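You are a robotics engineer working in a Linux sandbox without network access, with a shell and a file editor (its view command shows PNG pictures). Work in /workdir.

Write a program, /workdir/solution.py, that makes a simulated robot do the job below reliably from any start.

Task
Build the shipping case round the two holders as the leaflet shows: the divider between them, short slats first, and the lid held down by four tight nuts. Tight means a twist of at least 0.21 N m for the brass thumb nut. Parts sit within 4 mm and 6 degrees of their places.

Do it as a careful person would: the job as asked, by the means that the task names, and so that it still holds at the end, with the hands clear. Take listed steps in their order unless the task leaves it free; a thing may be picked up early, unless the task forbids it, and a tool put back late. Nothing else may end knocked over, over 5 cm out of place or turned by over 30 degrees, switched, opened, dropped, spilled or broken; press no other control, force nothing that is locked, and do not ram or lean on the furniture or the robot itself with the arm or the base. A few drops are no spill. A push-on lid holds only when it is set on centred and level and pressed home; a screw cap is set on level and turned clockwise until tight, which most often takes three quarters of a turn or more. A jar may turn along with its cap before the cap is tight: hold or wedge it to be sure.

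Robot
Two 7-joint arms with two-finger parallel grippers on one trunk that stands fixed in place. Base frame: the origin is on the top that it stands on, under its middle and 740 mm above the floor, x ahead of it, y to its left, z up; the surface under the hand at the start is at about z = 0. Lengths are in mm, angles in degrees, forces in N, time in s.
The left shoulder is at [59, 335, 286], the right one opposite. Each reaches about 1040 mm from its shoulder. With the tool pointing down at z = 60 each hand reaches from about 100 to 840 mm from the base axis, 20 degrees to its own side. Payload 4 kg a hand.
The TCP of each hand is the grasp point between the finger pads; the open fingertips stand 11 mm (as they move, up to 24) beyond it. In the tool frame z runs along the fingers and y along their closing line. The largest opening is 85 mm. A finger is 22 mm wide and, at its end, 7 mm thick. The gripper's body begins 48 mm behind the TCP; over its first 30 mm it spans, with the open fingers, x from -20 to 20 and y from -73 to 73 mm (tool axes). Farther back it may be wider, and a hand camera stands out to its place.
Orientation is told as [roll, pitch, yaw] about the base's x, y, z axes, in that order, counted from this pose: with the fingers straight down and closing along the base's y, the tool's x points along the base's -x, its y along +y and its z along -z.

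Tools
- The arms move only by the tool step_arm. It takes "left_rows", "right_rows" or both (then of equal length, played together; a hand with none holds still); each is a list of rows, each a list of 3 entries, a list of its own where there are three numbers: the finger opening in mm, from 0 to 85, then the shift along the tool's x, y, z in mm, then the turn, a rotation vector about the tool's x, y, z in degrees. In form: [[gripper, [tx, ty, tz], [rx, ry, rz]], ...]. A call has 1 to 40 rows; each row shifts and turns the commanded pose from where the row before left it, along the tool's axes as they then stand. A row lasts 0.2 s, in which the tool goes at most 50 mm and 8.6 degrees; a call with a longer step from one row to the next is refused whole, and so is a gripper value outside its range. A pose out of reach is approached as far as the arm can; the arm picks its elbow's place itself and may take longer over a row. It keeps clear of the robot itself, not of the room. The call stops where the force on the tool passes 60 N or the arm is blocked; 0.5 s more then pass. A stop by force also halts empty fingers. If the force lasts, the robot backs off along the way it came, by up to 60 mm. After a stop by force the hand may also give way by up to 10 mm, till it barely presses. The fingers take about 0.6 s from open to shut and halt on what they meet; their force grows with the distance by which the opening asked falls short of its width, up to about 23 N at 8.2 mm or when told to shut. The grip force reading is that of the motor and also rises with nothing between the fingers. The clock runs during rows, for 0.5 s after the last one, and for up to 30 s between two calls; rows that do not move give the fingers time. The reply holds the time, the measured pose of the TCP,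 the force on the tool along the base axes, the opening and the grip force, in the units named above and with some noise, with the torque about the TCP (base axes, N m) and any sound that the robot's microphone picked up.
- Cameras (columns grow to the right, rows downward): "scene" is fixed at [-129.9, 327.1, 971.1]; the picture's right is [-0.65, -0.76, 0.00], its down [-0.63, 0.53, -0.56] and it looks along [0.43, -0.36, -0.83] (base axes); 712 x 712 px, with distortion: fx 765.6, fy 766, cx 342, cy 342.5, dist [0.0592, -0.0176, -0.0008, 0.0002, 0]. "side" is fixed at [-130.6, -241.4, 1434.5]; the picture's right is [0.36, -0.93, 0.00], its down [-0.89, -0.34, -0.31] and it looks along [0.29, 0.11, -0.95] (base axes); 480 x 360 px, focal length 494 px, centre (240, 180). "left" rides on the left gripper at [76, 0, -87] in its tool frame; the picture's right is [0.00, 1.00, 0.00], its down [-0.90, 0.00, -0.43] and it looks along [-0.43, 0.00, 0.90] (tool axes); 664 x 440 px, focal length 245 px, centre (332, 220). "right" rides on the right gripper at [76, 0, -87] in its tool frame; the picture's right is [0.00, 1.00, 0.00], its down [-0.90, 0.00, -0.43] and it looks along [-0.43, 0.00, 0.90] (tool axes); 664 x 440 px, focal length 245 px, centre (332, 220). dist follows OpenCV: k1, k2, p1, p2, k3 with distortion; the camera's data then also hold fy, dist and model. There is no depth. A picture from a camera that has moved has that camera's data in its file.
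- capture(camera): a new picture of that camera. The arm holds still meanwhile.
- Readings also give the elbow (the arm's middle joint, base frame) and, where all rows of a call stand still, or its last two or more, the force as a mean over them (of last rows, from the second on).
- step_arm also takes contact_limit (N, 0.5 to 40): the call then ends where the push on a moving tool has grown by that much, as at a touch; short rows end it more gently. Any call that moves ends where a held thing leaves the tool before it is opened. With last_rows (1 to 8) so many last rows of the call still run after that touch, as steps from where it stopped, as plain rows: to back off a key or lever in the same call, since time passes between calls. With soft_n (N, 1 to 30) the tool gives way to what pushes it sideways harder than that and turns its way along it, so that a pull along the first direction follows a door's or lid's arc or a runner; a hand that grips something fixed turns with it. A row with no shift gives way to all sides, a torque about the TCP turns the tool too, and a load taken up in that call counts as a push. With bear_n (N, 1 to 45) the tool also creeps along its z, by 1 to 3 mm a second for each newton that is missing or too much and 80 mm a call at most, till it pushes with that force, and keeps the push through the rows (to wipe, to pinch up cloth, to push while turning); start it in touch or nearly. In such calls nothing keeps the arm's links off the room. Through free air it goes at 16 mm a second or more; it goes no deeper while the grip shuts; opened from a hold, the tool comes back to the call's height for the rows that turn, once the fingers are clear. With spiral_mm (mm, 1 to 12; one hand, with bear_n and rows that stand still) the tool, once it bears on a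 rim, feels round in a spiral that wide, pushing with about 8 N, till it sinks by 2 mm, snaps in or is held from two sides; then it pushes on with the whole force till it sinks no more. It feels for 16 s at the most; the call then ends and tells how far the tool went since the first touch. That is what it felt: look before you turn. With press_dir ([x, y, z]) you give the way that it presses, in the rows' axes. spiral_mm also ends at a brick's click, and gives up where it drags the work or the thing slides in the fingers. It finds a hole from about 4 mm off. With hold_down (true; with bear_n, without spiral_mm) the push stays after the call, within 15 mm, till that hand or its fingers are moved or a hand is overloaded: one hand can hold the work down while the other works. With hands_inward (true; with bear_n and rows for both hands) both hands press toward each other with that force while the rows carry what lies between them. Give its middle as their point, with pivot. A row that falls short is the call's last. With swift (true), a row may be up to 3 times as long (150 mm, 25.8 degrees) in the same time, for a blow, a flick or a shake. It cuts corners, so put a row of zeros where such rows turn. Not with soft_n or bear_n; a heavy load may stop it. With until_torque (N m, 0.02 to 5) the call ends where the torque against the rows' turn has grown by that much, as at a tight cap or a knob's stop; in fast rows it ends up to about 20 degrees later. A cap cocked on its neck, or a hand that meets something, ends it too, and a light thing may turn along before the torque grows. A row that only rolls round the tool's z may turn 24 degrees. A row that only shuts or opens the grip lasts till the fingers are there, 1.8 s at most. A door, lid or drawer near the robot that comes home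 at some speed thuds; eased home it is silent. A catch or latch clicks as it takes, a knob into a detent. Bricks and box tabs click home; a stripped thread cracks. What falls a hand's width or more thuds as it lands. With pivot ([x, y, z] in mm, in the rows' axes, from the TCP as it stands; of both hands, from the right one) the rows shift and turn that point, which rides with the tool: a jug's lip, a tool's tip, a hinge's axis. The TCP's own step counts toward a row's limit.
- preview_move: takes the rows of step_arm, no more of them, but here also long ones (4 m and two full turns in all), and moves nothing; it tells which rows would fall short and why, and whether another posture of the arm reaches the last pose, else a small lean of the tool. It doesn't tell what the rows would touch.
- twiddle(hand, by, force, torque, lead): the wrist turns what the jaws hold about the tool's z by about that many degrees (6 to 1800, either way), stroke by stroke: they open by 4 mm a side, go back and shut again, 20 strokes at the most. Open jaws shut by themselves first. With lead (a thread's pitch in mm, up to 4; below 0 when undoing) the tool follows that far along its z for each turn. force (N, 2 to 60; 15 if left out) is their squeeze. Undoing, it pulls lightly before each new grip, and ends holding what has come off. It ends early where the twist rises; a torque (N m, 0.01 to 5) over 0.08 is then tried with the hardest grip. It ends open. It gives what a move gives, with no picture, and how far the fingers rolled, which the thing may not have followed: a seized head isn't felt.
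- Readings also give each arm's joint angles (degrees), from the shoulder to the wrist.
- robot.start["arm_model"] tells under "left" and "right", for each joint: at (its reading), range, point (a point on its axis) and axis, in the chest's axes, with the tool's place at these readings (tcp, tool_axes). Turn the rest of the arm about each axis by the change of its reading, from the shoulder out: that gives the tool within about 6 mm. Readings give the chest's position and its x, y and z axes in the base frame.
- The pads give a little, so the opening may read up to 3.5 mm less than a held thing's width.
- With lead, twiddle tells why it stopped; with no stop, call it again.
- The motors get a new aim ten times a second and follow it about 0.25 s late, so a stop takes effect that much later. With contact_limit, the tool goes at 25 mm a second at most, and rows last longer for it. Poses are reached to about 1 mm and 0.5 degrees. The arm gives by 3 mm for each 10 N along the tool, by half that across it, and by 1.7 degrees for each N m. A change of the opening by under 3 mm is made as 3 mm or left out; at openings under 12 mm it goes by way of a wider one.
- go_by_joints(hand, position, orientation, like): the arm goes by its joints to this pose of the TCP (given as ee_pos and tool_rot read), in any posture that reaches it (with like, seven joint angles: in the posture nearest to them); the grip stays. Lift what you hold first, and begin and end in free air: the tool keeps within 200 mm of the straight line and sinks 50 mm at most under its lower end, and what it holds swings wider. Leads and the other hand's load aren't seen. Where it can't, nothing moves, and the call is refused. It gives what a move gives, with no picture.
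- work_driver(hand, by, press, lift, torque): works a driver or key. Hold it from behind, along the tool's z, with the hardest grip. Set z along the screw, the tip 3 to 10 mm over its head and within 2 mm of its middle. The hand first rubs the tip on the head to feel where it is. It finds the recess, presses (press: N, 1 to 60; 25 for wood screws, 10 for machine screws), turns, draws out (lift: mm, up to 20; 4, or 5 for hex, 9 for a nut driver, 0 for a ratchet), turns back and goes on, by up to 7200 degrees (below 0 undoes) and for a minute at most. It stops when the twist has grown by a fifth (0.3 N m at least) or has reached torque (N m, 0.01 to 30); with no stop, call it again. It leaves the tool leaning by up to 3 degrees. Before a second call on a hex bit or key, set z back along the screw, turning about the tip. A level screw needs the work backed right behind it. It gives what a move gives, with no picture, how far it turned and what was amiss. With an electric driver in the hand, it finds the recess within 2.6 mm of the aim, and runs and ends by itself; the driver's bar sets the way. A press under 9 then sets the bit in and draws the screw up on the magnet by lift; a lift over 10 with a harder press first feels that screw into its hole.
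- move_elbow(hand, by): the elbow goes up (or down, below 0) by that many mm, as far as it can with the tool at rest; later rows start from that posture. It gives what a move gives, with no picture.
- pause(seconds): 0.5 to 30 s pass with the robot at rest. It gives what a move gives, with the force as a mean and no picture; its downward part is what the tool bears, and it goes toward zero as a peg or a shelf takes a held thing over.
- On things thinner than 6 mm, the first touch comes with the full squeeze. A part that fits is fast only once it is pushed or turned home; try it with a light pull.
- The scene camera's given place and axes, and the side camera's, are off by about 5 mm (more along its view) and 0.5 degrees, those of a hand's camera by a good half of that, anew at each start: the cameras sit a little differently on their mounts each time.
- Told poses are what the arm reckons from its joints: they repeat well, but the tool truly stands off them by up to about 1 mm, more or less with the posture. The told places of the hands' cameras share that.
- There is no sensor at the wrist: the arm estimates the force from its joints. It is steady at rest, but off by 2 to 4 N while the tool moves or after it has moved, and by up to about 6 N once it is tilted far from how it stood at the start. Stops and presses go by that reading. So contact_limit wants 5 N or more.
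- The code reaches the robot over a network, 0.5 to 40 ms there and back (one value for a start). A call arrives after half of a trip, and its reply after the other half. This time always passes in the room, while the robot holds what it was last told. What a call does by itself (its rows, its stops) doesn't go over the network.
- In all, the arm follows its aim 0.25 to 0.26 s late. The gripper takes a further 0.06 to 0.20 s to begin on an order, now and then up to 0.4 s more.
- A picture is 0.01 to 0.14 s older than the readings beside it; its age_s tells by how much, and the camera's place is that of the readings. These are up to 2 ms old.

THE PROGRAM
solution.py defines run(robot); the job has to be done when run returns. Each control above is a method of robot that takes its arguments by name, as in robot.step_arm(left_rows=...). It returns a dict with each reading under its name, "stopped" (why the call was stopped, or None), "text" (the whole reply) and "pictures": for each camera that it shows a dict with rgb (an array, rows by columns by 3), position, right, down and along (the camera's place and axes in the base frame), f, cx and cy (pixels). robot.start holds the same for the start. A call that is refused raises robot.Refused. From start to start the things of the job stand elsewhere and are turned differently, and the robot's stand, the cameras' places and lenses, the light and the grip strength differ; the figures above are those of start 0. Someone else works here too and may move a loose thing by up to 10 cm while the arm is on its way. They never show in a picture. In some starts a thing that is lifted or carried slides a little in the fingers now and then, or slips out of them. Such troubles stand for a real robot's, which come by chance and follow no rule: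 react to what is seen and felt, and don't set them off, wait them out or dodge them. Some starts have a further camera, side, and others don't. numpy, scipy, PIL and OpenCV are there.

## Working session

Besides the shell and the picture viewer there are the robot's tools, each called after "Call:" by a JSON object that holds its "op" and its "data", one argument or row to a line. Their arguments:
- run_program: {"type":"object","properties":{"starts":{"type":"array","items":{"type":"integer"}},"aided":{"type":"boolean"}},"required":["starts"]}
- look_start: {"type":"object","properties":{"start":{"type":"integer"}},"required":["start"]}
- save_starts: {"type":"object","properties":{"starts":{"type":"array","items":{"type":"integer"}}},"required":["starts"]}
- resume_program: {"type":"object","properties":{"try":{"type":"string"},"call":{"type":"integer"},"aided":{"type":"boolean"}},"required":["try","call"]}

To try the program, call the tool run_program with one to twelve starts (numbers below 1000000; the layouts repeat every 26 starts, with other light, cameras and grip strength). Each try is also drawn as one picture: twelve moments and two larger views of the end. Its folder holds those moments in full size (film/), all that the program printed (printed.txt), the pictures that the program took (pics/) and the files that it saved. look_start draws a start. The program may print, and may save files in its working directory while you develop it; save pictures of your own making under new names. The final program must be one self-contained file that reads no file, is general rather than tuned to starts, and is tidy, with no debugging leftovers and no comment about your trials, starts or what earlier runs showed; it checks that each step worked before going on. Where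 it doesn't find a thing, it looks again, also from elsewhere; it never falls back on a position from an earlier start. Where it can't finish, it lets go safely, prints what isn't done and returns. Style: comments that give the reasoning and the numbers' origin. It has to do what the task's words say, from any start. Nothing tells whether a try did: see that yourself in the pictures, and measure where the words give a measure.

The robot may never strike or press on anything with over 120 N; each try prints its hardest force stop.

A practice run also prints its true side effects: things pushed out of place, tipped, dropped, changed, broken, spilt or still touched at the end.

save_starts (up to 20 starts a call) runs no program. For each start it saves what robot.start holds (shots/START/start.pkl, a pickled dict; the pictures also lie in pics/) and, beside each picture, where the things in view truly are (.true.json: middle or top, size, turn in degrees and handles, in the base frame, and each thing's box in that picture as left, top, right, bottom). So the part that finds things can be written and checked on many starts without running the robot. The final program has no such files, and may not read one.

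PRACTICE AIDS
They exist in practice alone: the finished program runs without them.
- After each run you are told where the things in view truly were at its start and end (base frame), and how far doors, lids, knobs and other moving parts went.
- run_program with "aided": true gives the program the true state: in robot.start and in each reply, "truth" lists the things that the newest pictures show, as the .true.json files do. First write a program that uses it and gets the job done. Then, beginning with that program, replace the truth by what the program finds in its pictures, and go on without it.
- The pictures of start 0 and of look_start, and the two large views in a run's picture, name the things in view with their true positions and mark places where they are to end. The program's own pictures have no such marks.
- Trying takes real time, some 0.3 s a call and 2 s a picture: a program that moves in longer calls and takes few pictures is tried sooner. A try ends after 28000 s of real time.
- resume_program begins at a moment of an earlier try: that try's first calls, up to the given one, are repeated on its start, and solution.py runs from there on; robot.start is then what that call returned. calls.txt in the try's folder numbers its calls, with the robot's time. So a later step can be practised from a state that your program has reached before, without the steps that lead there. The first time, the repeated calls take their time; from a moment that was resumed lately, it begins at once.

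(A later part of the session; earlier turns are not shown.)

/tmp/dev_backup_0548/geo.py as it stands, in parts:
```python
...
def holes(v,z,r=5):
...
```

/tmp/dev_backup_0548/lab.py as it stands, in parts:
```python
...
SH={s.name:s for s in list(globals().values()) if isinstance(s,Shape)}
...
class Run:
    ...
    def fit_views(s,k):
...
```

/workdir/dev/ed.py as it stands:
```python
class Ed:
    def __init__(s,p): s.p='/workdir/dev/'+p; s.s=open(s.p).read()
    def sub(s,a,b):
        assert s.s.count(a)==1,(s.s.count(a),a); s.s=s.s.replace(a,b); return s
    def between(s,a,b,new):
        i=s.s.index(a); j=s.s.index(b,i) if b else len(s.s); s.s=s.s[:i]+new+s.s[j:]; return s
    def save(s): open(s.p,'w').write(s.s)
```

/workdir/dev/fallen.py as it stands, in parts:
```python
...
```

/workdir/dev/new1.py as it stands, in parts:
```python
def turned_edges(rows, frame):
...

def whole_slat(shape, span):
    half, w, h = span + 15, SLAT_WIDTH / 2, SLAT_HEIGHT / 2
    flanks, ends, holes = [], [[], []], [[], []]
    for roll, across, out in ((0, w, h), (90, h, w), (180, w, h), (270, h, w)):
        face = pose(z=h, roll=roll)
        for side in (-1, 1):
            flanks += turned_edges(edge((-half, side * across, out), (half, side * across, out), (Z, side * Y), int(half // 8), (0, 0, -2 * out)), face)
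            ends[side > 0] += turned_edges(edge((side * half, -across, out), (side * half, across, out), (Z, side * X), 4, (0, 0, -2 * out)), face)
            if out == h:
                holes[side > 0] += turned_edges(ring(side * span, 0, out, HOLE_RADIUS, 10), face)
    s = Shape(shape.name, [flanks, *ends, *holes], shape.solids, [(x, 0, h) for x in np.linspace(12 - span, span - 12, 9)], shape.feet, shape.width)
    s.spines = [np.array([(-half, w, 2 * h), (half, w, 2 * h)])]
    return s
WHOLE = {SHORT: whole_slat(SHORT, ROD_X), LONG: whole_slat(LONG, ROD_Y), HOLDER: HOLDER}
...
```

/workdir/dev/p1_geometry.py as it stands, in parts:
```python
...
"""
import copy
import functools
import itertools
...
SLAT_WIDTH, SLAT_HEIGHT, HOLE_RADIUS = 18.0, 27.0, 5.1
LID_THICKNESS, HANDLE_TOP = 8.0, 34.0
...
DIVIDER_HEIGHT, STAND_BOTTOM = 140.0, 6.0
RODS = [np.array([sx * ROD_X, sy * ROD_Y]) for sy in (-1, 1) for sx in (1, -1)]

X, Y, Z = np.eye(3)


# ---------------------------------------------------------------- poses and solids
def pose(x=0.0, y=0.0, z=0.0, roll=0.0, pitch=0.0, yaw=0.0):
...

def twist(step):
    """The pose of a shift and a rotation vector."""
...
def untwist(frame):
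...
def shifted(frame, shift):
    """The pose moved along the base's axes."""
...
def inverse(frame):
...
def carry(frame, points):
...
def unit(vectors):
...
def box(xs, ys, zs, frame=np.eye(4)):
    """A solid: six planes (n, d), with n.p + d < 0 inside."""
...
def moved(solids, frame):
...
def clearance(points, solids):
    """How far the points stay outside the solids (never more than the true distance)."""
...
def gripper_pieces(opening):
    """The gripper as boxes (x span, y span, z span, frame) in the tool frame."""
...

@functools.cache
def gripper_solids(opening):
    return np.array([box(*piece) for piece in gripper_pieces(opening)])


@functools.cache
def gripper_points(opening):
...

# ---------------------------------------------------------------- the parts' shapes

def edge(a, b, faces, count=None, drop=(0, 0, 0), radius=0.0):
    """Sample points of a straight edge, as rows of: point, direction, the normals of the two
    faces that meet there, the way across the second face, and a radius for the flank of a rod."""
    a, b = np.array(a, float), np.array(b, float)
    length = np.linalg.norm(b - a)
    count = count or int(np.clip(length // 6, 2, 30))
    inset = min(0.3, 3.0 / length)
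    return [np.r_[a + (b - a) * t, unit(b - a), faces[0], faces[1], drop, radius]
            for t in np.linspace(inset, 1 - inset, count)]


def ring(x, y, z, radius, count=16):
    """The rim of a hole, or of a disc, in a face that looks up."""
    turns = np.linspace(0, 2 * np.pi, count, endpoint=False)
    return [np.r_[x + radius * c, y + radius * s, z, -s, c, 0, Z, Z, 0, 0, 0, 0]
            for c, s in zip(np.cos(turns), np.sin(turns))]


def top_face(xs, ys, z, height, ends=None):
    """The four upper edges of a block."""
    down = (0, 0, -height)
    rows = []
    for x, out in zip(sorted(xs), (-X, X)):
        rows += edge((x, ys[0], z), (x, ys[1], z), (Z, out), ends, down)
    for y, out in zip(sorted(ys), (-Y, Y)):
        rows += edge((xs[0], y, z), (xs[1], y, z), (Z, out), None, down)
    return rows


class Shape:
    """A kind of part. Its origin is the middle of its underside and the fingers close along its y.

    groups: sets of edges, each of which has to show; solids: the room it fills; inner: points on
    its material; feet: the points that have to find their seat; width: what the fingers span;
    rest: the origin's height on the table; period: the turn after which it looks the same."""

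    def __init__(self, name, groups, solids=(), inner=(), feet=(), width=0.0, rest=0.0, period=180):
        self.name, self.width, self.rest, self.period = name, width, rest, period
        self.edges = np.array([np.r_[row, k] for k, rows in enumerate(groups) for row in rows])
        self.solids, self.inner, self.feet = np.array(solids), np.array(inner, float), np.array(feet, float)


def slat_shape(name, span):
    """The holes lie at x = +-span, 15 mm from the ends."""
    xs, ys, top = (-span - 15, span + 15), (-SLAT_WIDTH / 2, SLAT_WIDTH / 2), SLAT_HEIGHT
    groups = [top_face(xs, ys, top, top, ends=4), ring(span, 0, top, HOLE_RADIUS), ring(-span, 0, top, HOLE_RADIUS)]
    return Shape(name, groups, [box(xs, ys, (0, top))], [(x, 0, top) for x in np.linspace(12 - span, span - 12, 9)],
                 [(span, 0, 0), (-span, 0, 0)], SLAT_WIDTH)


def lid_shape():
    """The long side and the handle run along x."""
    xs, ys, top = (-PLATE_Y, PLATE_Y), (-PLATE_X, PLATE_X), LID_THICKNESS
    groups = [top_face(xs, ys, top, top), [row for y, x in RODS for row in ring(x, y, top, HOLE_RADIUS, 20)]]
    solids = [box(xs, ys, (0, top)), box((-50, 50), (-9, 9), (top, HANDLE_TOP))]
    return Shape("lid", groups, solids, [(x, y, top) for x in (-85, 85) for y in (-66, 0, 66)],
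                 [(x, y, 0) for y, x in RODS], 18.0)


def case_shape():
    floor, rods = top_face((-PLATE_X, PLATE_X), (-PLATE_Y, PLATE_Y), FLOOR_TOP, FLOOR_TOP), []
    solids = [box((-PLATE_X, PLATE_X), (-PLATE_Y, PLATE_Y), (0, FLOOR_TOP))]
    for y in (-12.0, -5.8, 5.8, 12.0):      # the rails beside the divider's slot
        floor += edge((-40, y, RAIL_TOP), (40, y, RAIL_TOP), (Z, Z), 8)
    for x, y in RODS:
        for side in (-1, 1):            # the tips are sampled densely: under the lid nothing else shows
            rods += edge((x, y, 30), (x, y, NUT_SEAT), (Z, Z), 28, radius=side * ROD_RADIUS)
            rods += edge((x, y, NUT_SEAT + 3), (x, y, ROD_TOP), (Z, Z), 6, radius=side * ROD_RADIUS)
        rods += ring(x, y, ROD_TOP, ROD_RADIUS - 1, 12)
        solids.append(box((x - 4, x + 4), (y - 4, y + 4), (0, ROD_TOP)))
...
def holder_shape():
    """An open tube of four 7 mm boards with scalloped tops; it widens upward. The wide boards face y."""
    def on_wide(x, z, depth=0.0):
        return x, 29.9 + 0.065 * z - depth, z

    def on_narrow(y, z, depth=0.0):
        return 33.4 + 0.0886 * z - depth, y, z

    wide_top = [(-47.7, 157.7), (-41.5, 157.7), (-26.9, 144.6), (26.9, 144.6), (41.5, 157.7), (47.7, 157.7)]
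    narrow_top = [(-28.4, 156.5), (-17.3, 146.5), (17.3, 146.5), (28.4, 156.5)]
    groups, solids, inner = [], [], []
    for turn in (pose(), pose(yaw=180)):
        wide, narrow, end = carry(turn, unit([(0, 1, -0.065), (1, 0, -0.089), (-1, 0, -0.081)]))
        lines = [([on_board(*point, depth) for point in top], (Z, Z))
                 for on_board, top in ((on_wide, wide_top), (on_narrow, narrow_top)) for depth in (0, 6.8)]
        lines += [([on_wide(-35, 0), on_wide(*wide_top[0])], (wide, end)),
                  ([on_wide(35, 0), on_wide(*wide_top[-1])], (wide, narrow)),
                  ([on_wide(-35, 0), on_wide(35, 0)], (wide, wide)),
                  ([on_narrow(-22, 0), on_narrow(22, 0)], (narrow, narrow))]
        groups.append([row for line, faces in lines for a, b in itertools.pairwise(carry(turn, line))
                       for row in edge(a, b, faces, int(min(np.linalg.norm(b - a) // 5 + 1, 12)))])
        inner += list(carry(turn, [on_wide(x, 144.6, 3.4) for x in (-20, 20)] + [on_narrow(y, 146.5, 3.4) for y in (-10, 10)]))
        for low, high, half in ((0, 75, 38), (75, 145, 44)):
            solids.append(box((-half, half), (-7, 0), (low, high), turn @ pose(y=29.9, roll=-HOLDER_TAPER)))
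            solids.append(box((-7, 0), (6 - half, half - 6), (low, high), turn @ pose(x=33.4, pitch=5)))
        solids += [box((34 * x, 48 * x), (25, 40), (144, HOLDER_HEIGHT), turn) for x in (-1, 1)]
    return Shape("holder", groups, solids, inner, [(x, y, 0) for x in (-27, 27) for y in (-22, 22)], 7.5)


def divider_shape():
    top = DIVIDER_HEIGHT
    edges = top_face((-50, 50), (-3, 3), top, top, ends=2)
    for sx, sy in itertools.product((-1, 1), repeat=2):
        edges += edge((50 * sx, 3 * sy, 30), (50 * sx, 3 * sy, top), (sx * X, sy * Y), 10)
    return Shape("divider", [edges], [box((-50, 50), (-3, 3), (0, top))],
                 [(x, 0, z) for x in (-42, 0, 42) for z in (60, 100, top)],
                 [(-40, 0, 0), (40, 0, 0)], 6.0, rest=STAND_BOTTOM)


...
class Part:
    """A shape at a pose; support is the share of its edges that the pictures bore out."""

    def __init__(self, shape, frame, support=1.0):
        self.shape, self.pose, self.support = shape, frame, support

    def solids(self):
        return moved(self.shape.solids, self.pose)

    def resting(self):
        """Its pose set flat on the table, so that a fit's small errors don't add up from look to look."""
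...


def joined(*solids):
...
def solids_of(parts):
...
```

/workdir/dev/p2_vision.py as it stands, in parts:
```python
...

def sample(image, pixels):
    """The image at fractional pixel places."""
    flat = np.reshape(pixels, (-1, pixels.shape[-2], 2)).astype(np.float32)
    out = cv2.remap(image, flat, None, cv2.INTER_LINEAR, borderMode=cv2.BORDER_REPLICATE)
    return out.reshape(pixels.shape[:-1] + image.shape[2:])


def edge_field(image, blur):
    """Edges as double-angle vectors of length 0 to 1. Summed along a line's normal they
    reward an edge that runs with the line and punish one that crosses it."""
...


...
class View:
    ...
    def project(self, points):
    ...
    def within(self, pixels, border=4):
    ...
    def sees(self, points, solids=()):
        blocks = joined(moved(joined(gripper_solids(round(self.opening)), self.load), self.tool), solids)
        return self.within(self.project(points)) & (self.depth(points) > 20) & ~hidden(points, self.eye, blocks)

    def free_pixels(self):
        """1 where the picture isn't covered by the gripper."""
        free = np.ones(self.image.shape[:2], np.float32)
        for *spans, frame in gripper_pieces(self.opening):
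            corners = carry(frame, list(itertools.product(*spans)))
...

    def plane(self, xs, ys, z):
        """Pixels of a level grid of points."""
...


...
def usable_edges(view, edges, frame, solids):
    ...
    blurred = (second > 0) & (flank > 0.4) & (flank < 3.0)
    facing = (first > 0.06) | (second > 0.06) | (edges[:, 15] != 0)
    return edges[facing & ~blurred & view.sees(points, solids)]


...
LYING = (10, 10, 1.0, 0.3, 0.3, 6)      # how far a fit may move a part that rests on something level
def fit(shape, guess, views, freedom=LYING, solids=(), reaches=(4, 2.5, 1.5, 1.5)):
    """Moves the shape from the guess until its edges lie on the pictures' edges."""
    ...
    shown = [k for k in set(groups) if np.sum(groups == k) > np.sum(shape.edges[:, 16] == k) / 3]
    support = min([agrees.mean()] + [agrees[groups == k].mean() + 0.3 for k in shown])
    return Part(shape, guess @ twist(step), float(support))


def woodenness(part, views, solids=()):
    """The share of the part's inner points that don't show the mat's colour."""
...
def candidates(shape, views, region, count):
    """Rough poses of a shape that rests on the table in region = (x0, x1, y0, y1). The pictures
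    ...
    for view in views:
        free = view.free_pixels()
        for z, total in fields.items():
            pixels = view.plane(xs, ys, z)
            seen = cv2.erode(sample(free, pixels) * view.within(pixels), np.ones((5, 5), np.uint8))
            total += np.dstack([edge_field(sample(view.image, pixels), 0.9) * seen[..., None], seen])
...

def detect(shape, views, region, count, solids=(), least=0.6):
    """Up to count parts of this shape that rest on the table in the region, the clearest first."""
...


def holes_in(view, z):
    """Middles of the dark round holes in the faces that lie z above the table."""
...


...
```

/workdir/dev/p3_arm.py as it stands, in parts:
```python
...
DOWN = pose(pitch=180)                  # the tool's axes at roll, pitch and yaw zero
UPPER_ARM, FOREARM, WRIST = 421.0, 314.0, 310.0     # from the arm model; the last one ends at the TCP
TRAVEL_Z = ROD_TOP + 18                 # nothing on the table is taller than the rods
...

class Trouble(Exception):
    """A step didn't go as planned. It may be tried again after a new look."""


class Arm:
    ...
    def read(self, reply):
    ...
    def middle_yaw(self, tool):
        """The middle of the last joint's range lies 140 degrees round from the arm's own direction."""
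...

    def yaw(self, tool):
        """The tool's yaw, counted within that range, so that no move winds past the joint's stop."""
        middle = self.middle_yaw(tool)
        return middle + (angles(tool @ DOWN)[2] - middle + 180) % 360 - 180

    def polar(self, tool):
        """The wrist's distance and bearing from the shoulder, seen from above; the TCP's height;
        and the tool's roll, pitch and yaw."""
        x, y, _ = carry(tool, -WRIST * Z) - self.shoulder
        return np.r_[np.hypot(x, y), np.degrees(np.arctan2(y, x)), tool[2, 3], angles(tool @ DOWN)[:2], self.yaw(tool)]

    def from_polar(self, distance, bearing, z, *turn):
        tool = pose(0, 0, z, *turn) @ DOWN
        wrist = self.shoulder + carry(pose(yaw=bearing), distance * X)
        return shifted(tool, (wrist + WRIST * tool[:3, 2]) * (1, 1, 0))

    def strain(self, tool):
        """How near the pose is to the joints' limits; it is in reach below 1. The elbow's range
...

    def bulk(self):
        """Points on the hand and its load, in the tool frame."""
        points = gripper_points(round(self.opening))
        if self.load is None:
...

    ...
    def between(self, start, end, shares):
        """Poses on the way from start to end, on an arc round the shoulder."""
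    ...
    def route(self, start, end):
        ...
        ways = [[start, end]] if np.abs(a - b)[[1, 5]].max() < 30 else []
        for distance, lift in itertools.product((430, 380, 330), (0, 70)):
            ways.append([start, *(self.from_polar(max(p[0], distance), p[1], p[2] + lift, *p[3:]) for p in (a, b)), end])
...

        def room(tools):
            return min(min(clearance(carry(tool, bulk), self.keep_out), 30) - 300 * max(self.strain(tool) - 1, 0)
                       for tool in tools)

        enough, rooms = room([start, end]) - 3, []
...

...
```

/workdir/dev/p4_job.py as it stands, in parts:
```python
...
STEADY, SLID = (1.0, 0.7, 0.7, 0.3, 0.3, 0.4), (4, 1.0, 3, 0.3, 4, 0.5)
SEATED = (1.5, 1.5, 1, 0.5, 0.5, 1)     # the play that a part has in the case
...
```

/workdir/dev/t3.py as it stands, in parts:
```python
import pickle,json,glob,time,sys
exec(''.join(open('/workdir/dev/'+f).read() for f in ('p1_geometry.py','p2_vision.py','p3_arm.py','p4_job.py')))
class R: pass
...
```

View /workdir/tmp/a2.jpg

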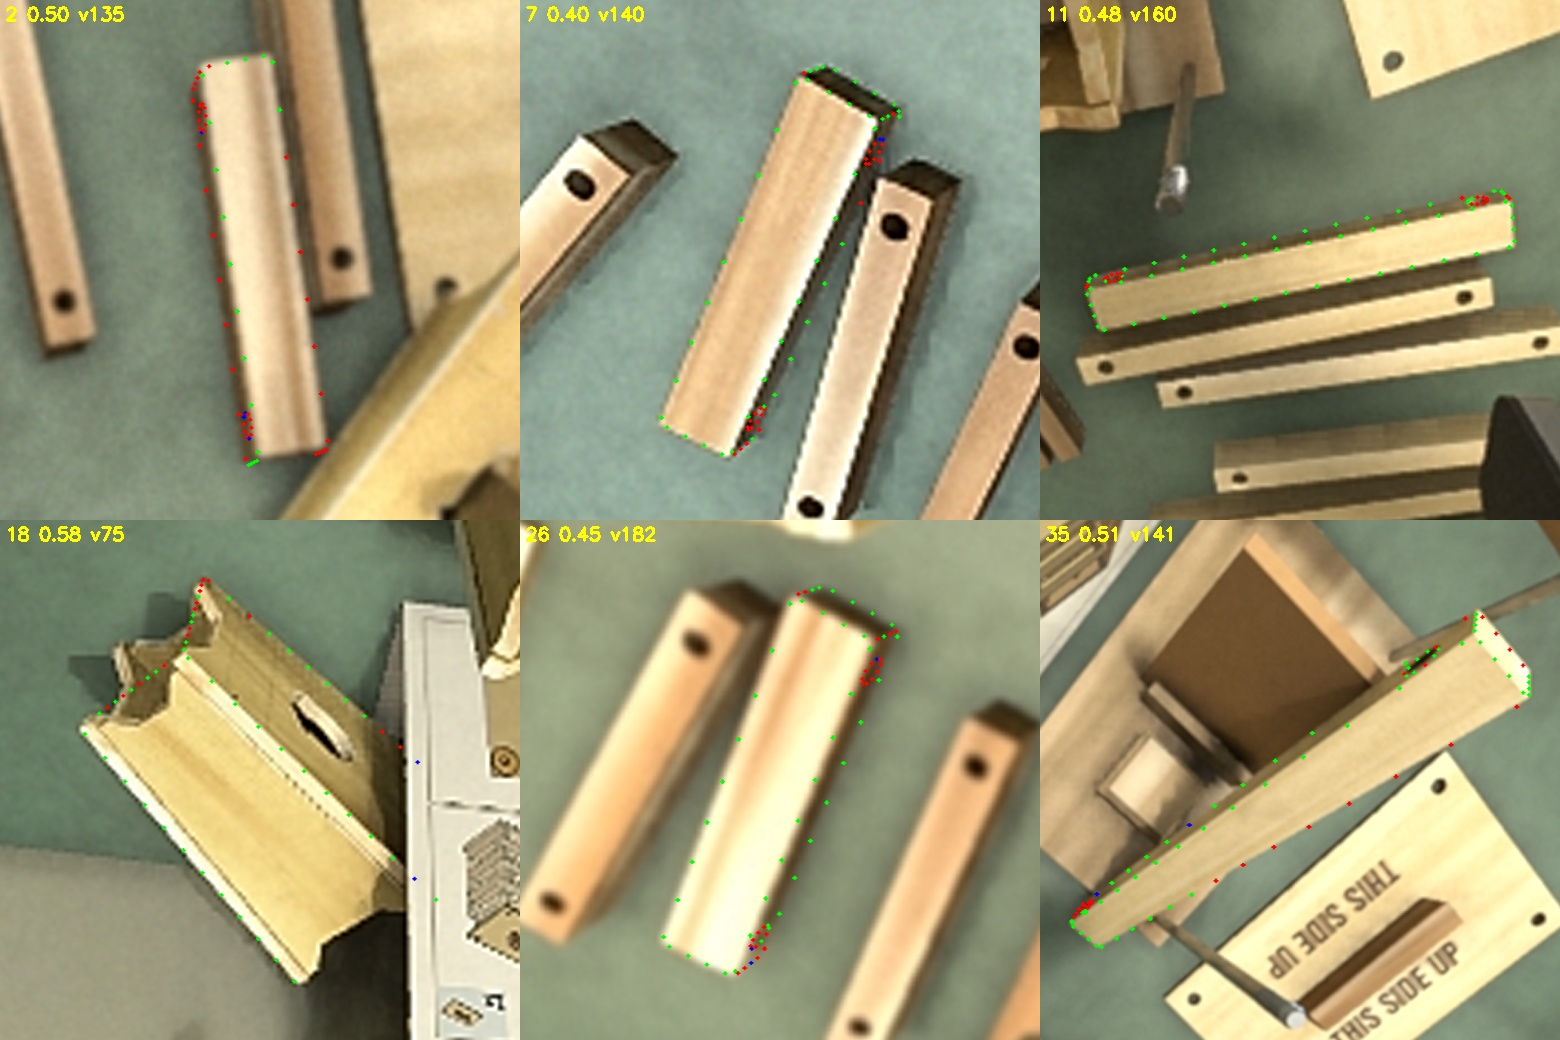

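```bash
cd /workdir && python3 - <<'E'
exec(open('dev/ed.py').read())
Ed('new1.py').sub("holes[side > 0] += turned_edges(ring(side * span, 0, out, HOLE_RADIUS, 10), face)","""r = np.array(ring(side * span, 0, out, HOLE_RADIUS, 10)); r[:, 6:12] *= 0.09
                holes[side > 0] += turned_edges(r, face)""").sub("(Z, side * Y), int","(0.25 * Z, 0.01 * side * Y), int").sub("(Z, side * X), 4","(0.25 * Z, 0.01 * side * X), 4").save()
Ed('p1_geometry.py').sub('''        lines = [([on_board(*point, depth) for point in top], (Z, Z))
                 for on_board, top in ((on_wide, wide_top), (on_narrow, narrow_top)) for depth in (0, 6.8)]
''','''        lines = [([on_board(*point, depth) for point in top], (Z, Z if depth else out)) for depth in (0, 6.8)
                 for on_board, top, out in ((on_wide, wide_top, wide), (on_narrow, narrow_top, narrow))]
''').save()
E
(OMP_NUM_THREADS=1 python3 dev/t5.py $(seq 0 17) > tmp/o1 2>&1 &  OMP_NUM_THREADS=1 python3 dev/t5.py $(seq 18 37) > tmp/o2 2>&1; wait); cat tmp/o1 tmp/o2 | tr -s ' ' | sed -E 's/;.*//; s/ [0-9.]+ [0-9.]+s//' | paste - - 
```

```text
0 holder [ 379 -278 43 82 4 -140] s0.64 r0.43 w1.0	1 holder [ 406 -215 116 -81 -27 -178] s0.66 r0.25 w1.0
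2 short slat [ 258 -318 9 89 0 -1] s0.74 r0.46 w1.0	3 long slat [284 462 9 89 0 31] s0.92 r0.43 w1.0
4 long slat [ 284 462 8 91 0 -149] s0.85 r0.33 w1.0	5 holder [ 397 -155 44 92 -1 13] s0.77 r0.24 w1.0
6 holder [ 409 -436 48 82 11 -11] s0.72 r0.37 w1.0	7 short slat [ 253 -254 9 90 -1 -4] s0.93 r0.42 w1.0
8 long slat [305 260 11 43 0 179] s0.53 r0.38 w0.9	9 long slat [433 191 30 81 -5 35] s0.92 r0.49 w1.0
10 short slat [ 518 -196 14 -98 0 90] s0.44 r0.25 w1.0	11 long slat [296 193 9 -88 0 3] s0.87 r0.46 w1.0
12 short slat [ 404 -129 25 -1 0 -178] s0.91 r0.28 w1.0	13 long slat [269 258 13 -1 0 180] s0.91 r0.51 w0.0
14 holder [ 400 -159 61 65 1 -178] s0.62 r0.24 w1.0	15 short slat [ 237 -298 9 89 0 179] s0.86 r0.46 w1.0
16 short slat [ 237 -298 9 -89 0 -1] s0.84 r0.43 w1.0	17 long slat [299 200 9 92 0 -2] s0.89 r0.39 w1.0
18 holder [ 579 -321 43 5 84 55] s0.53 r0.22 w1.0	19 short slat [ 210 -91 17 91 0 -159] s0.90 r0.34 w1.0
20 long slat [302 146 9 89 0 174] s0.89 r0.58 w1.0	21 short slat [ 282 -151 9 89 0 -21] s0.93 r0.56 w1.0
22 long slat [ 373 122 27 90 3 -110] s0.94 r0.54 w1.0	23 holder [333 13 65 67 -59 176] s0.57 r0.25 w1.0
24 short slat [ 233 -239 27 123 0 3] s0.40 r0.40 w1.0	25 long slat [456 35 20 90 0 -83] s0.92 r0.43 w1.0
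26 short slat [ 232 -237 9 90 0 -3] s0.91 r0.65 w1.0	27 long slat [455 34 20 89 0 -83] s0.91 r0.28 w1.0
28 holder [ 485 -183 87 33 -37 176] s0.67 r0.21 w1.0	29 holder [ 601 -507 41 1 85 -70] s0.67 r0.39 w1.0
30 short slat [ 229 -300 13 0 0 -175] s0.94 r0.43 w0.0	31 long slat [275 380 14 -1 0 1] s0.85 r0.26 w0.0
32 short slat [ 260 -352 14 -1 0 177] s0.98 r0.41 w0.0	33 long slat [306 236 9 92 0 0] s0.90 r0.73 w1.0
34 holder [441 -82 83 33 0 146] s0.71 r0.38 w1.0	35 long slat [373 150 94 89 48 90] s0.87 r0.36 w1.0
36 short slat [ 214 -187 13 -1 0 177] s0.94 r0.29 w0.0	37 long slat [399 215 38 2 12 100] s0.89 r0.45 w1.0
```

```bash
cd /workdir && cat > dev/t6.py <<'E'
exec(open('/workdir/dev/fallen.py').read())
exec(open('/workdir/dev/new1.py').read())
import collections
D=collections.defaultdict(list)
for s in (11,13,15,16):
    R=Run('20_%d'%s)
    for k,f in enumerate(R.fits):
        if 'slat' not in f['shape'] or f['support']<0.5: continue
        fr=tuple(f['a'][0]) if f['a'] else LYING
        if fr==SLID or k%2: continue
        kind='hand' if f['in_hand'] else 'seated' if fr==SEATED else 'table%d'%len(f['views'])
        p=fit(WHOLE[SH[f['shape']]],f['guess'],R.fit_views(k),*f['a'],**f['k'])
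        D[kind,f['shape']].append(np.r_[untwist(inverse(f['pose'])@p.pose),f['support'],p.support])
for k,v in sorted(D.items()):
    v=np.array(v); print(k,len(v),'maxdiff',np.abs(v[:,:6]).max(0).round(2),'old',np.percentile(v[:,6],[0,10,50]).round(2),'new',np.percentile(v[:,7],[0,10,50]).round(2))
E
python3 dev/t6.py; cat > dev/t7.py <<'E'
exec(open('/workdir/dev/fallen.py').read())
rows=[]
for f in glob.glob('/workdir/runs/02[03]_start*/log.txt'):
    for l in open(f):
        m=re.match(r'#\d+ \S+ \S+ step_arm (\w+) \{.*?\} (\[.*?\]) (\[.*?\]) F .* q (\[.*?\])',l)
        if m: rows.append((1 if m.group(1)=='left' else -1,*[eval(m.group(i)) for i in (2,3,4)]))
out=[]
for side,p,r,q in rows[::5]:
    tool=pose(*p,*r)@DOWN; sh=np.array([59,335*side,286.])
    line=carry(tool,-WRIST*Z)-sh; L=np.linalg.norm(line); o=unit(line)
    c=np.clip((FOREARM**2+L**2-UPPER_ARM**2)/(2*FOREARM*L),-1,1); fa=o*c-unit(Z-o[2]*o)*np.sqrt(1-c*c)
    b=np.degrees(np.arctan2(line[1],line[0]))
    old=20-side*((r[2]-b-140*side+180)%360-180)
    fx,fy,_=fa@tool[:3,:3]
    rel=-np.degrees(np.arctan2(-fy,-fx))*-1
    rel=np.degrees(np.arctan2(-fy,-fx))
    new=[20-side*((s*rel-140*side+180)%360-180) for s in (1,-1)]
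    out.append((side,np.degrees(np.arccos(-tool[2,2])),q[6],old,*new,q[5],np.degrees(np.arccos(fa@tool[:3,2]))))
out=np.array(out); w=lambda a:(a+180)%360-180
for lo,hi in ((0,5),(5,22),(22,40)):
  for side in (1,-1):
    o=out[(out[:,1]>=lo)&(out[:,1]<hi)&(out[:,0]==side)]
    print(lo,hi,side,len(o),*[np.percentile(w(o[:,2]-o[:,k]),[2,25,50,75,98]).round() for k in (3,4,5)],np.percentile(o[:,6]-o[:,7],[2,50,98]).round(), o[:,2].min(),o[:,2].max())
E
python3 dev/t7.py; python3 -c "
import pickle;d=pickle.load(open('/workdir/shots/1/start.pkl','rb'));print(d['arm_model']['right']['range'])" 2>&1 | tail -1
```

```text
('hand', 'long slat') 30 maxdiff [0.13 0.08 0.19 0.01 0.04 0.09] old [0.7  0.96 1.  ] new [0.72 0.95 1.  ]
('hand', 'short slat') 27 maxdiff [0.32 0.17 0.24 0.01 0.03 0.15] old [0.76 0.82 0.92] new [0.75 0.83 0.92]
('seated', 'long slat') 10 maxdiff [0.1  0.04 0.26 0.01 0.09 0.03] old [0.87 0.89 0.92] new [0.8  0.84 0.92]
('seated', 'short slat') 2 maxdiff [0.12 0.05 0.28 0.   0.02 0.3 ] old [0.63 0.66 0.75] new [0.48 0.51 0.65]
('table1', 'long slat') 24 maxdiff [0.25 0.05 0.48 0.   0.02 0.04] old [0.96 1.   1.  ] new [0.97 1.   1.  ]
('table1', 'short slat') 25 maxdiff [0.02 0.04 0.14 0.   0.01 0.04] old [0.9  0.95 1.  ] new [0.93 0.97 1.  ]
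('table2', 'long slat') 24 maxdiff [0.42 0.03 0.77 0.   0.06 0.05] old [0.89 0.96 1.  ] new [0.9  0.96 0.99]
('table2', 'short slat') 24 maxdiff [0.08 0.09 0.11 0.   0.05 0.07] old [0.62 0.89 0.96] new [0.65 0.9  0.97]
0 5 1 128 [-22.  -2.   9.  16.  31.] [-22.  -2.   9.  16.  31.] [-174.  -95.  -46.   94.  172.] [-1.  1. 14.] -108.0 161.0
0 5 -1 143 [-24.  -7.   6.  12.  22.] [-24.  -7.   5.  12.  22.] [-163.  -54.  -22.   96.  156.] [-0.  2. 15.] -96.0 165.0
5 22 1 192 [-33.  -7.   6.  11.  24.] [-45. -10.  -2.   3.  18.] [-128.  -47.   10.  120.  170.] [-4. -1. 15.] -24.0 165.0
5 22 -1 183 [-50. -18.  -7.   9.  26.] [-46. -21.  -8.  13.  33.] [-149. -102.  -55.  -23.  111.] [-4.  2. 39.] -83.0 172.0
22 40 1 8 [-13.  -7.  -1.   6.   7.] [-13.  -7.  -1.   6.   8.] [ 3. 11. 16. 22. 24.] [2. 5. 9.] 155.0 176.0
22 40 -1 45 [-48. -26. -11.   9.  21.] [-43. -28. -11.  29.  45.] [-161. -132.  -51.  -20.   22.] [-7.  4. 40.] -95.0 176.0
[[-175.0, 175.0], [-126.0, 126.0], [-175.0, 175.0], [2.0, 145.0], [-175.0, 175.0], [-117.0, 117.0], [-175.0, 175.0]]
```

```bash
cd /workdir && cp -r dev dev_bak20 && python3 - <<'E'
exec(open('dev/ed.py').read())
# ---------------- geometry
e=Ed('p1_geometry.py')
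e.sub('import copy\n','import collections\nimport copy\n')
e.between('@functools.cache\ndef gripper_points','# ---------------------------------------------------------------- the parts','''CAMERA_AND_WRIST = [((58, 96), (-22, 22), (-115, -78), pose()), ((-48, 85), (-48, 48), (-260, -135), pose())]


@functools.cache
def hand_solids(opening):
    return np.array([box(*piece) for piece in gripper_pieces(opening) + CAMERA_AND_WRIST])


@functools.cache
def hand_points(opening):
    """Points all over the hand, for testing how near it comes to things."""
    clouds = []
    for *spans, frame in gripper_pieces(opening) + CAMERA_AND_WRIST:
        ticks = [np.linspace(a, b, int(np.clip(abs(b - a) // 9 + 2, 3, 6))) for a, b in spans]
        clouds.append(carry(frame, list(itertools.product(*ticks))))
    return np.vstack(clouds)


''')
e.sub('''@functools.cache
def gripper_solids(opening):
    return np.array([box(*piece) for piece in gripper_pieces(opening)])


CAMERA_AND''','CAMERA_AND')
e.between('def edge(a, b','def top_face','''def edge(a, b, faces, count=None, drop=(0, 0, 0), radius=0.0):
    """Sample points of a straight edge, as rows of: point, direction, the normals of the two
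    faces that meet there, the way across the second face, and a radius for the flank of a rod.
    The edge shows where either normal reaches GRAZING toward the eye; so a shortened normal
    asks for a squarer view of its face."""
    a, b = np.array(a, float), np.array(b, float)
    length = np.linalg.norm(b - a)
    count = count or int(np.clip(length // 6, 2, 30))
    inset = min(0.3, 3.0 / length)
    return [np.r_[a + (b - a) * t, unit(b - a), faces[0], faces[1], drop, radius]
            for t in np.linspace(inset, 1 - inset, count)]


def ring(x, y, z, radius, count=16, normal=Z):
    """The rim of a hole, or of a disc, in a face that looks up."""
    turns = np.linspace(0, 2 * np.pi, count, endpoint=False)
    return [np.r_[x + radius * c, y + radius * s, z, -s, c, 0, normal, normal, 0, 0, 0, 0]
            for c, s in zip(np.cos(turns), np.sin(turns))]


def placed(rows, frame):
    return [np.r_[carry(frame, row[:3]), np.ravel(row[3:15].reshape(4, 3) @ frame[:3, :3].T), row[15]] for row in rows]


''')
e.between('class Shape:','def lid_shape','''class Shape:
    """A kind of part. Its origin is the middle of its underside and the fingers close along its y.

    groups: sets of edges, each of which has to show; solids: the room it fills; inner: points on
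    its material; feet: the points that have to find their seat; width: what the fingers span;
    rest: the origin's height on the table; period: the turn after which it looks the same.

    For a part that has fallen, spines: one of each kind of its long edges; holds: frames at which
    the fingers can close along y, each with the width there; flip: how it can be turned over
    and still be the same."""

    def __init__(self, name, groups, solids=(), inner=(), feet=(), width=0.0, rest=0.0, period=180,
                 spines=(), holds=(), flip=np.eye(4)):
        self.name, self.width, self.rest, self.period = name, width, rest, period
        self.edges = np.array([np.r_[row, k] for k, rows in enumerate(groups) for row in rows])
        self.solids, self.inner, self.feet = np.array(solids), np.array(inner, float), np.array(feet, float)
        self.spines, self.holds, self.flip = np.array(spines, float), holds, flip


def slat_shape(name, span):
    """The holes lie at x = +-span, 15 mm from the ends. A face's outline counts where the face is
    seen at 14 degrees or more, its holes from 42 degrees on."""
    x, y, z = span + 15, SLAT_WIDTH / 2, SLAT_HEIGHT / 2
    flanks, ends, holes = [], {-1: [], 1: []}, {-1: [], 1: []}
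    for roll, side in itertools.product((0, 90, 180, 270), (-1, 1)):
        face, (half, out) = pose(z=z, roll=roll), (z, y) if roll % 180 else (y, z)
        flanks += placed(edge((-x, side * half, out), (x, side * half, out), (Z / 4, side * Y / 20),
                              int(x // 8), -2 * out * Z), face)
        ends[side] += placed(edge((side * x, -half, out), (side * x, half, out), (Z / 4, side * X / 20),
                                  4, -2 * out * Z), face)
        if roll % 180 == 0:
            holes[side] += placed(ring(side * span, 0, out, HOLE_RADIUS, 12, Z / 11), face)
    holds = [(pose(along, 0, z, roll=roll), width) for along in np.linspace(-span, span, int(span // 10) + 1)
             for roll, width in ((0, SLAT_WIDTH), (90, SLAT_HEIGHT))]
    return Shape(name, [flanks, *ends.values(), *holes.values()], [box((-x, x), (-y, y), (0, 2 * z))],
                 [(along, 0, z) for along in np.linspace(12 - span, span - 12, 9)], [(span, 0, 0), (-span, 0, 0)],
                 SLAT_WIDTH, spines=[((-x, y, 0), (x, y, 0))], holds=holds, flip=pose(z=2 * z, roll=180))


''')
e.sub('''                 [(x, y, 0) for y, x in RODS], 18.0)''','''                 [(x, y, 0) for y, x in RODS], 18.0, spines=[[(x, y, top) for x in xs] for y in ys],
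                 holds=[(pose(x, 0, HANDLE_TOP - 12), 18.0) for x in (-38, 38)])''')
e.sub('''    return Shape("holder", groups, solids, inner, [(x, y, 0) for x in (-27, 27) for y in (-22, 22)], 7.5)''',
'''    # It can be taken round the outside where it is narrow enough, clear of the hand holes at half height.
    holds = [(pose(z=z), 2 * on_wide(0, z)[1]) for z in (15, 35, 55, 120)]
    holds += [(pose(z=z, yaw=90), 2 * on_narrow(0, z)[0]) for z in (15, 35, 55)]
    return Shape("holder", groups, solids, inner, [(x, y, 0) for x in (-27, 27) for y in (-22, 22)], 7.5, holds=holds,
                 spines=[(on_wide(-35, 0), on_wide(*wide_top[0])), (on_wide(35, 0), on_wide(*wide_top[-1]))])''')
e.sub('''                 [(-40, 0, 0), (40, 0, 0)], 6.0, rest=STAND_BOTTOM)''','''                 [(-40, 0, 0), (40, 0, 0)], 6.0, rest=STAND_BOTTOM, spines=[((50, 3, 0), (50, 3, top))],
                 holds=[(pose(x, 0, z), 6.0) for x in (-38, 0, 38) for z in (12, 70, top - 12)],
                 flip=pose(z=top, roll=180))''')
e.sub('''    """A shape at a pose; support is the share of its edges that the pictures bore out."""

    def __init__(self, shape, frame, support=1.0):
        self.shape, self.pose, self.support = shape, frame, support
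''','''    """A shape at a pose. support is the share of its edges that the pictures bore out; it is astray
    if it doesn't stand on the table as it was laid out."""

    def __init__(self, shape, frame, support=1.0, astray=False):
        self.shape, self.pose, self.support, self.astray = shape, frame, support, astray
''')
e.sub('''X, Y, Z = np.eye(3)
''','''X, Y, Z = np.eye(3)
GRAZING = 0.06                          # the sine of the flattest angle at which a face still shows
''')
e.save()
# ---------------- vision
e=Ed('p2_vision.py')
e.sub("blocks = joined(moved(joined(gripper_solids(round(self.opening)), self.load), self.tool), solids)",
      "fingers = hand_solids(round(self.opening))[:-len(CAMERA_AND_WRIST)]\n        blocks = joined(moved(joined(fingers, self.load), self.tool), solids)")
e.sub("facing = (first > 0.06) | (second > 0.06) | (edges[:, 15] != 0)","facing = (np.maximum(first, second) > GRAZING) | (edges[:, 15] != 0)")
e.sub("support = min([agrees.mean()] + [agrees[groups == k].mean() + 0.3 for k in shown])\n    return Part(shape, guess @ twist(step), float(support))",
      "support = min([agrees.mean()] + [agrees[groups == k].mean() + 0.3 for k in shown])\n    return Part(shape, guess @ twist(step), float(support))")
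e.between('def detect(shape','def holes_in','''def clearest(fits, views, count, solids, least):
    """Up to count of the fits that are well borne out and take up no other thing's room."""
    parts = []
    for part in sorted(fits, key=lambda part: -part.support):
        inner = carry(part.pose, part.shape.inner)
        if (part.support >= least and woodenness(part, views, solids) > 0.75
                and clearance(inner, solids_of(parts)) > 5 and clearance(inner, joined(solids)) > 1):
            parts.append(part)
    return parts[:count]


def detect(shape, views, region, count, solids, least):
    """Up to count parts of this shape that rest on the table in the region."""
    fits = [fit(shape, guess, views, solids=solids) for guess in candidates(shape, views, region, 2 * count + 5)]
    return clearest(fits, views, count, solids, least)


def edge_strength(view, points, along):
    """How plainly the picture shows edges that run through the points in those directions."""
    pixels = view.project(points)
    x, y = np.moveaxis(unit(view.project(points + along) - pixels), -1, 0)
    return (sample(view.field, pixels) * np.stack([y * y - x * x, -2 * x * y], axis=-1)).sum(-1)


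def stray_edges(views, solids):
    """The plainest straight edges over the table that belong to none of the solids, as pairs of
    end points. Each line in one picture is cut with the planes of the lines in the others."""
    fans, found = [], []
    for view in views:
        ends = cv2.createLineSegmentDetector().detect(view.image[..., 0].astype(np.uint8))[0].reshape(-1, 2, 2)
        ends = ends[(np.linalg.norm(ends[:, 0] - ends[:, 1], axis=1) > 22) & sample(view.free, ends).all(axis=1)]
        rays = np.dstack([(ends - view.centre) / view.focal, np.ones((len(ends), 2))]) @ view.camera[:3, :3].T
        fans.append((view.eye, unit(rays), unit(np.cross(rays[:, 0], rays[:, 1]))))
    for (eye, rays, planes), (other_eye, other_rays, other_planes) in itertools.permutations(fans, 2):
        a, b = np.nonzero(np.abs(planes @ other_planes.T) < 0.97)       # planes that cross at 14 degrees or more
        depth = (other_planes[b] @ (other_eye - eye))[:, None, None] / (rays[a] @ other_planes[b, :, None] + 1e-9)
        ends = eye + depth * rays[a]
        toward = unit(ends.mean(axis=1) - other_eye)[:, :, None]
        overlap = (other_rays[b] @ toward).min(axis=(1, 2)) > other_rays.prod(axis=1).sum(axis=1)[b]
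        length = np.linalg.norm(ends[:, 0] - ends[:, 1], axis=1)
        over_table = ((ends > (60, -720, 3)) & (ends < (680, 720, 260))).all(axis=(1, 2))
        found.append(ends[overlap & over_table & (length > 45) & (length < 245)])
    ends = np.vstack(found)
    points = ends[:, :1] + np.linspace(0.05, 0.95, 8)[:, None] * (ends[:, 1:] - ends[:, :1])
    clear = np.all([(points @ solid[:, :3].T + solid[:, 3]).max(axis=2) > 3 for solid in solids], axis=0).mean(axis=1) > 0.5
    ends, points = ends[clear], points[clear]
    along = unit(ends[:, 1:] - ends[:, :1])
    score = sum(np.maximum(edge_strength(view, points, along).mean(axis=1), 0) ** 2 for view in views)
    score, chosen = score * np.linalg.norm(ends[:, 0] - ends[:, 1], axis=1) ** 0.25, []
    for _ in range(min(len(ends), 90)):     # a line's other pieces count for less once it has been chosen
        best = ends[score.argmax()]
        in_line = np.linalg.norm(np.cross(ends - best[0], unit(best[1] - best[0])), axis=2).max(axis=1) < 4
        same = np.minimum(np.abs(ends - best).max(axis=(1, 2)), np.abs(ends - best[::-1]).max(axis=(1, 2))) < 15
        score[in_line] *= np.where(same[in_line], 0, 0.8)
        chosen.append(best)
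    return chosen


def line_frame(start, end):
    """A frame at start whose x points to end."""
    frame = pose(*start)
    frame[:3, :3] = Rotation.align_vectors([end - start], [X])[0].as_matrix()
    return frame


def detect_astray(shape, views, strays, count, solids, least):
    """Up to count parts of this shape in any pose: one of its long edges is laid along a stray
    edge, end to end, and it is turned about that in steps that move it by 8 mm."""
    rows = shape.edges[::max(1, len(shape.edges) // 90)]
    girth = np.abs(carry(inverse(line_frame(*shape.spines[0])), rows[:, :3])[:, 1:]).max()
    rolls = np.array([pose(roll=roll) for roll in np.arange(0, 360, np.degrees(8 / girth))])
    guesses, fits = [], []
    for ends, spine in itertools.product(strays, shape.spines):
        frames = np.vstack([line_frame(*seen) @ rolls @ inverse(line_frame(*own))
                            for seen in (ends, ends[::-1]) for own in (spine, spine[::-1])])
        points, along, first, second = (rows[:, k:k + 3] @ frames[:, :3, :3].transpose(0, 2, 1) for k in (0, 3, 6, 9))
        points += frames[:, None, :3, 3]
        total, shown = 0, 1
        for view in views:
            sight = unit(view.eye - points)
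            facing = np.maximum((first * sight).sum(2), (second * sight).sum(2)) > GRAZING
            total, shown = total + (edge_strength(view, points, along) * facing).sum(1), shown + facing.sum(1)
        score = total / shown * (points[..., 2].min(axis=1) > -5)
        guesses += [(score[k], frames[k]) for k in np.argsort(-score)[:2]]
    for _, frame in sorted(guesses, key=lambda guess: -guess[0]):
        inner = carry(frame, shape.inner)
        new = all(np.linalg.norm(carry(part.pose, shape.inner).mean(0) - inner.mean(0)) > 5 for part in fits)
        if new and clearance(inner, solids) > -1 and len(fits) < 12 + 6 * count:
            for reaches in ((5, 4, 2.5, 1.5), (4, 2.5, 1.5, 1.5)):
                part = fit(shape, frame, views, (8,) * 6, solids, reaches)
                frame = part.pose
            fits.append(Part(shape, frame @ shape.flip if frame[2, 2] < 0 else frame, part.support, True))
    return clearest(fits, views, count, solids, least)


''')
e.sub('''    def free_pixels(self):
        """1 where the picture isn't covered by the gripper."""
        free = np.ones(self.image.shape[:2], np.float32)
''','''    @functools.cached_property
    def free(self):
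        """1 where the picture isn't covered by the gripper, 0 there and along its border."""
        free = np.pad(np.ones(np.subtract(self.image.shape[:2], 2), np.float32), 1)
''').sub('''    def plane(self, xs''','''    @functools.cached_property
    def field(self):
        return edge_field(self.image, 1.0) * self.free[..., None]

    def plane(self, xs''').sub('''        free = view.free_pixels()
        for z, total''','''        for z, total''').sub("sample(free, pixels) * view.within(pixels), np.ones((5, 5)","sample(view.free, pixels), np.ones((5, 5)")
e.between('def sample(','def edge_field','''def sample(image, pixels):
    """The image at fractional pixel places."""
    flat = np.reshape(pixels, (-1, pixels.shape[-2], 2)).astype(np.float32)
    out = np.concatenate([cv2.remap(image, flat[first:first + 30000], None, cv2.INTER_LINEAR,       # remap's limit
                                    borderMode=cv2.BORDER_REPLICATE) for first in range(0, len(flat), 30000)])
    return out.reshape(pixels.shape[:-1] + image.shape[2:])


''')
e.save()
# ---------------- arm
e=Ed('p3_arm.py')
e.sub('gripper_points','hand_points')
e.between('    def yaw(self, tool):','    def strain(','''    def yaw(self, tool):
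        """The tool's yaw, counted within that range, so that no move winds past the joint's stop."""
        middle = self.middle_yaw(tool)
        return middle + (lean_and_yaw(tool)[2] - middle + 180) % 360 - 180

    def polar(self, tool):
        """The wrist's distance and bearing from the shoulder, seen from above; the TCP's height;
        and the tool's lean and yaw."""
        x, y, _ = carry(tool, -WRIST * Z) - self.shoulder
        return np.r_[np.hypot(x, y), np.degrees(np.arctan2(y, x)), tool[2, 3], lean_and_yaw(tool)[:2], self.yaw(tool)]

    def from_polar(self, distance, bearing, z, roll, pitch, yaw):
        tool = pose(z=z, yaw=yaw) @ twist([0, 0, 0, roll, pitch, 0]) @ DOWN
        wrist = self.shoulder + carry(pose(yaw=bearing), distance * X)
        return shifted(tool, (wrist + WRIST * tool[:3, 2]) * (1, 1, 0))

''')
e.sub('''class Trouble(''','''def lean_and_yaw(tool):
    """The tool's turn from straight down as a lean about a level axis (x, y) and then a yaw.
    Unlike roll and pitch, this stays well defined when the tool lies level."""
    x, y, z = (tool @ DOWN)[2, :3]
    lean = unit([y, -x, 0]) * np.degrees(np.arccos(np.clip(z, -1, 1)))
    level = tool @ DOWN @ twist(np.r_[0, 0, 0, -lean])
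    return np.r_[lean[:2], np.degrees(np.arctan2(level[1, 0], level[0, 0]))]


class Trouble(''')
e.sub("itertools.product((430, 380, 330), (0, 70))","itertools.product((430, 380, 330), (0, 70, 140))")
e.sub('''            return min(min(clearance(carry(tool, bulk), self.keep_out), 30) - 300 * max(self.strain(tool) - 1, 0)
                       for tool in tools)
''','''            points = np.vstack([carry(tool, bulk) for tool in tools])
            return (min(clearance(points, self.keep_out), points[:, 2].min() - TRAVEL_Z + 35, 30)
                    - 300 * max(max(map(self.strain, tools)) - 1, 0))
''')
e.save()
E
grep -n "gripper_points\|gripper_solids\|free_pixels" dev/*.py | cut -c1-120
```

```text
dev/new1.py:31:        free = view.free_pixels(); free[[0, -1]] = free[:, [0, -1]] = 0
dev/p4_job.py:224:            if strain < 1 and clearance(carry(low, gripper_points(round(step.shape.width) + 8)), solid
dev/p4_job.py:249:                        room = min(clearance(carry(tool, gripper_points(opening)), solids), spare / 2)
dev/p4_job.py:305:                 and clearance(carry(tool, np.vstack([gripper_points(20), corners])), self.fixed) > 30
dev/t2.py:16:    v=mk(i,m if i>30 else np.array([-1.9,-.9,8.3,0,0,0])); f=v.free_pixels(); im=v.image[...,::-1].copy(); 
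dev/t3.py:24:            room=clearance(carry(tool,gripper_points(op)),job.obstacles(but=part))
```

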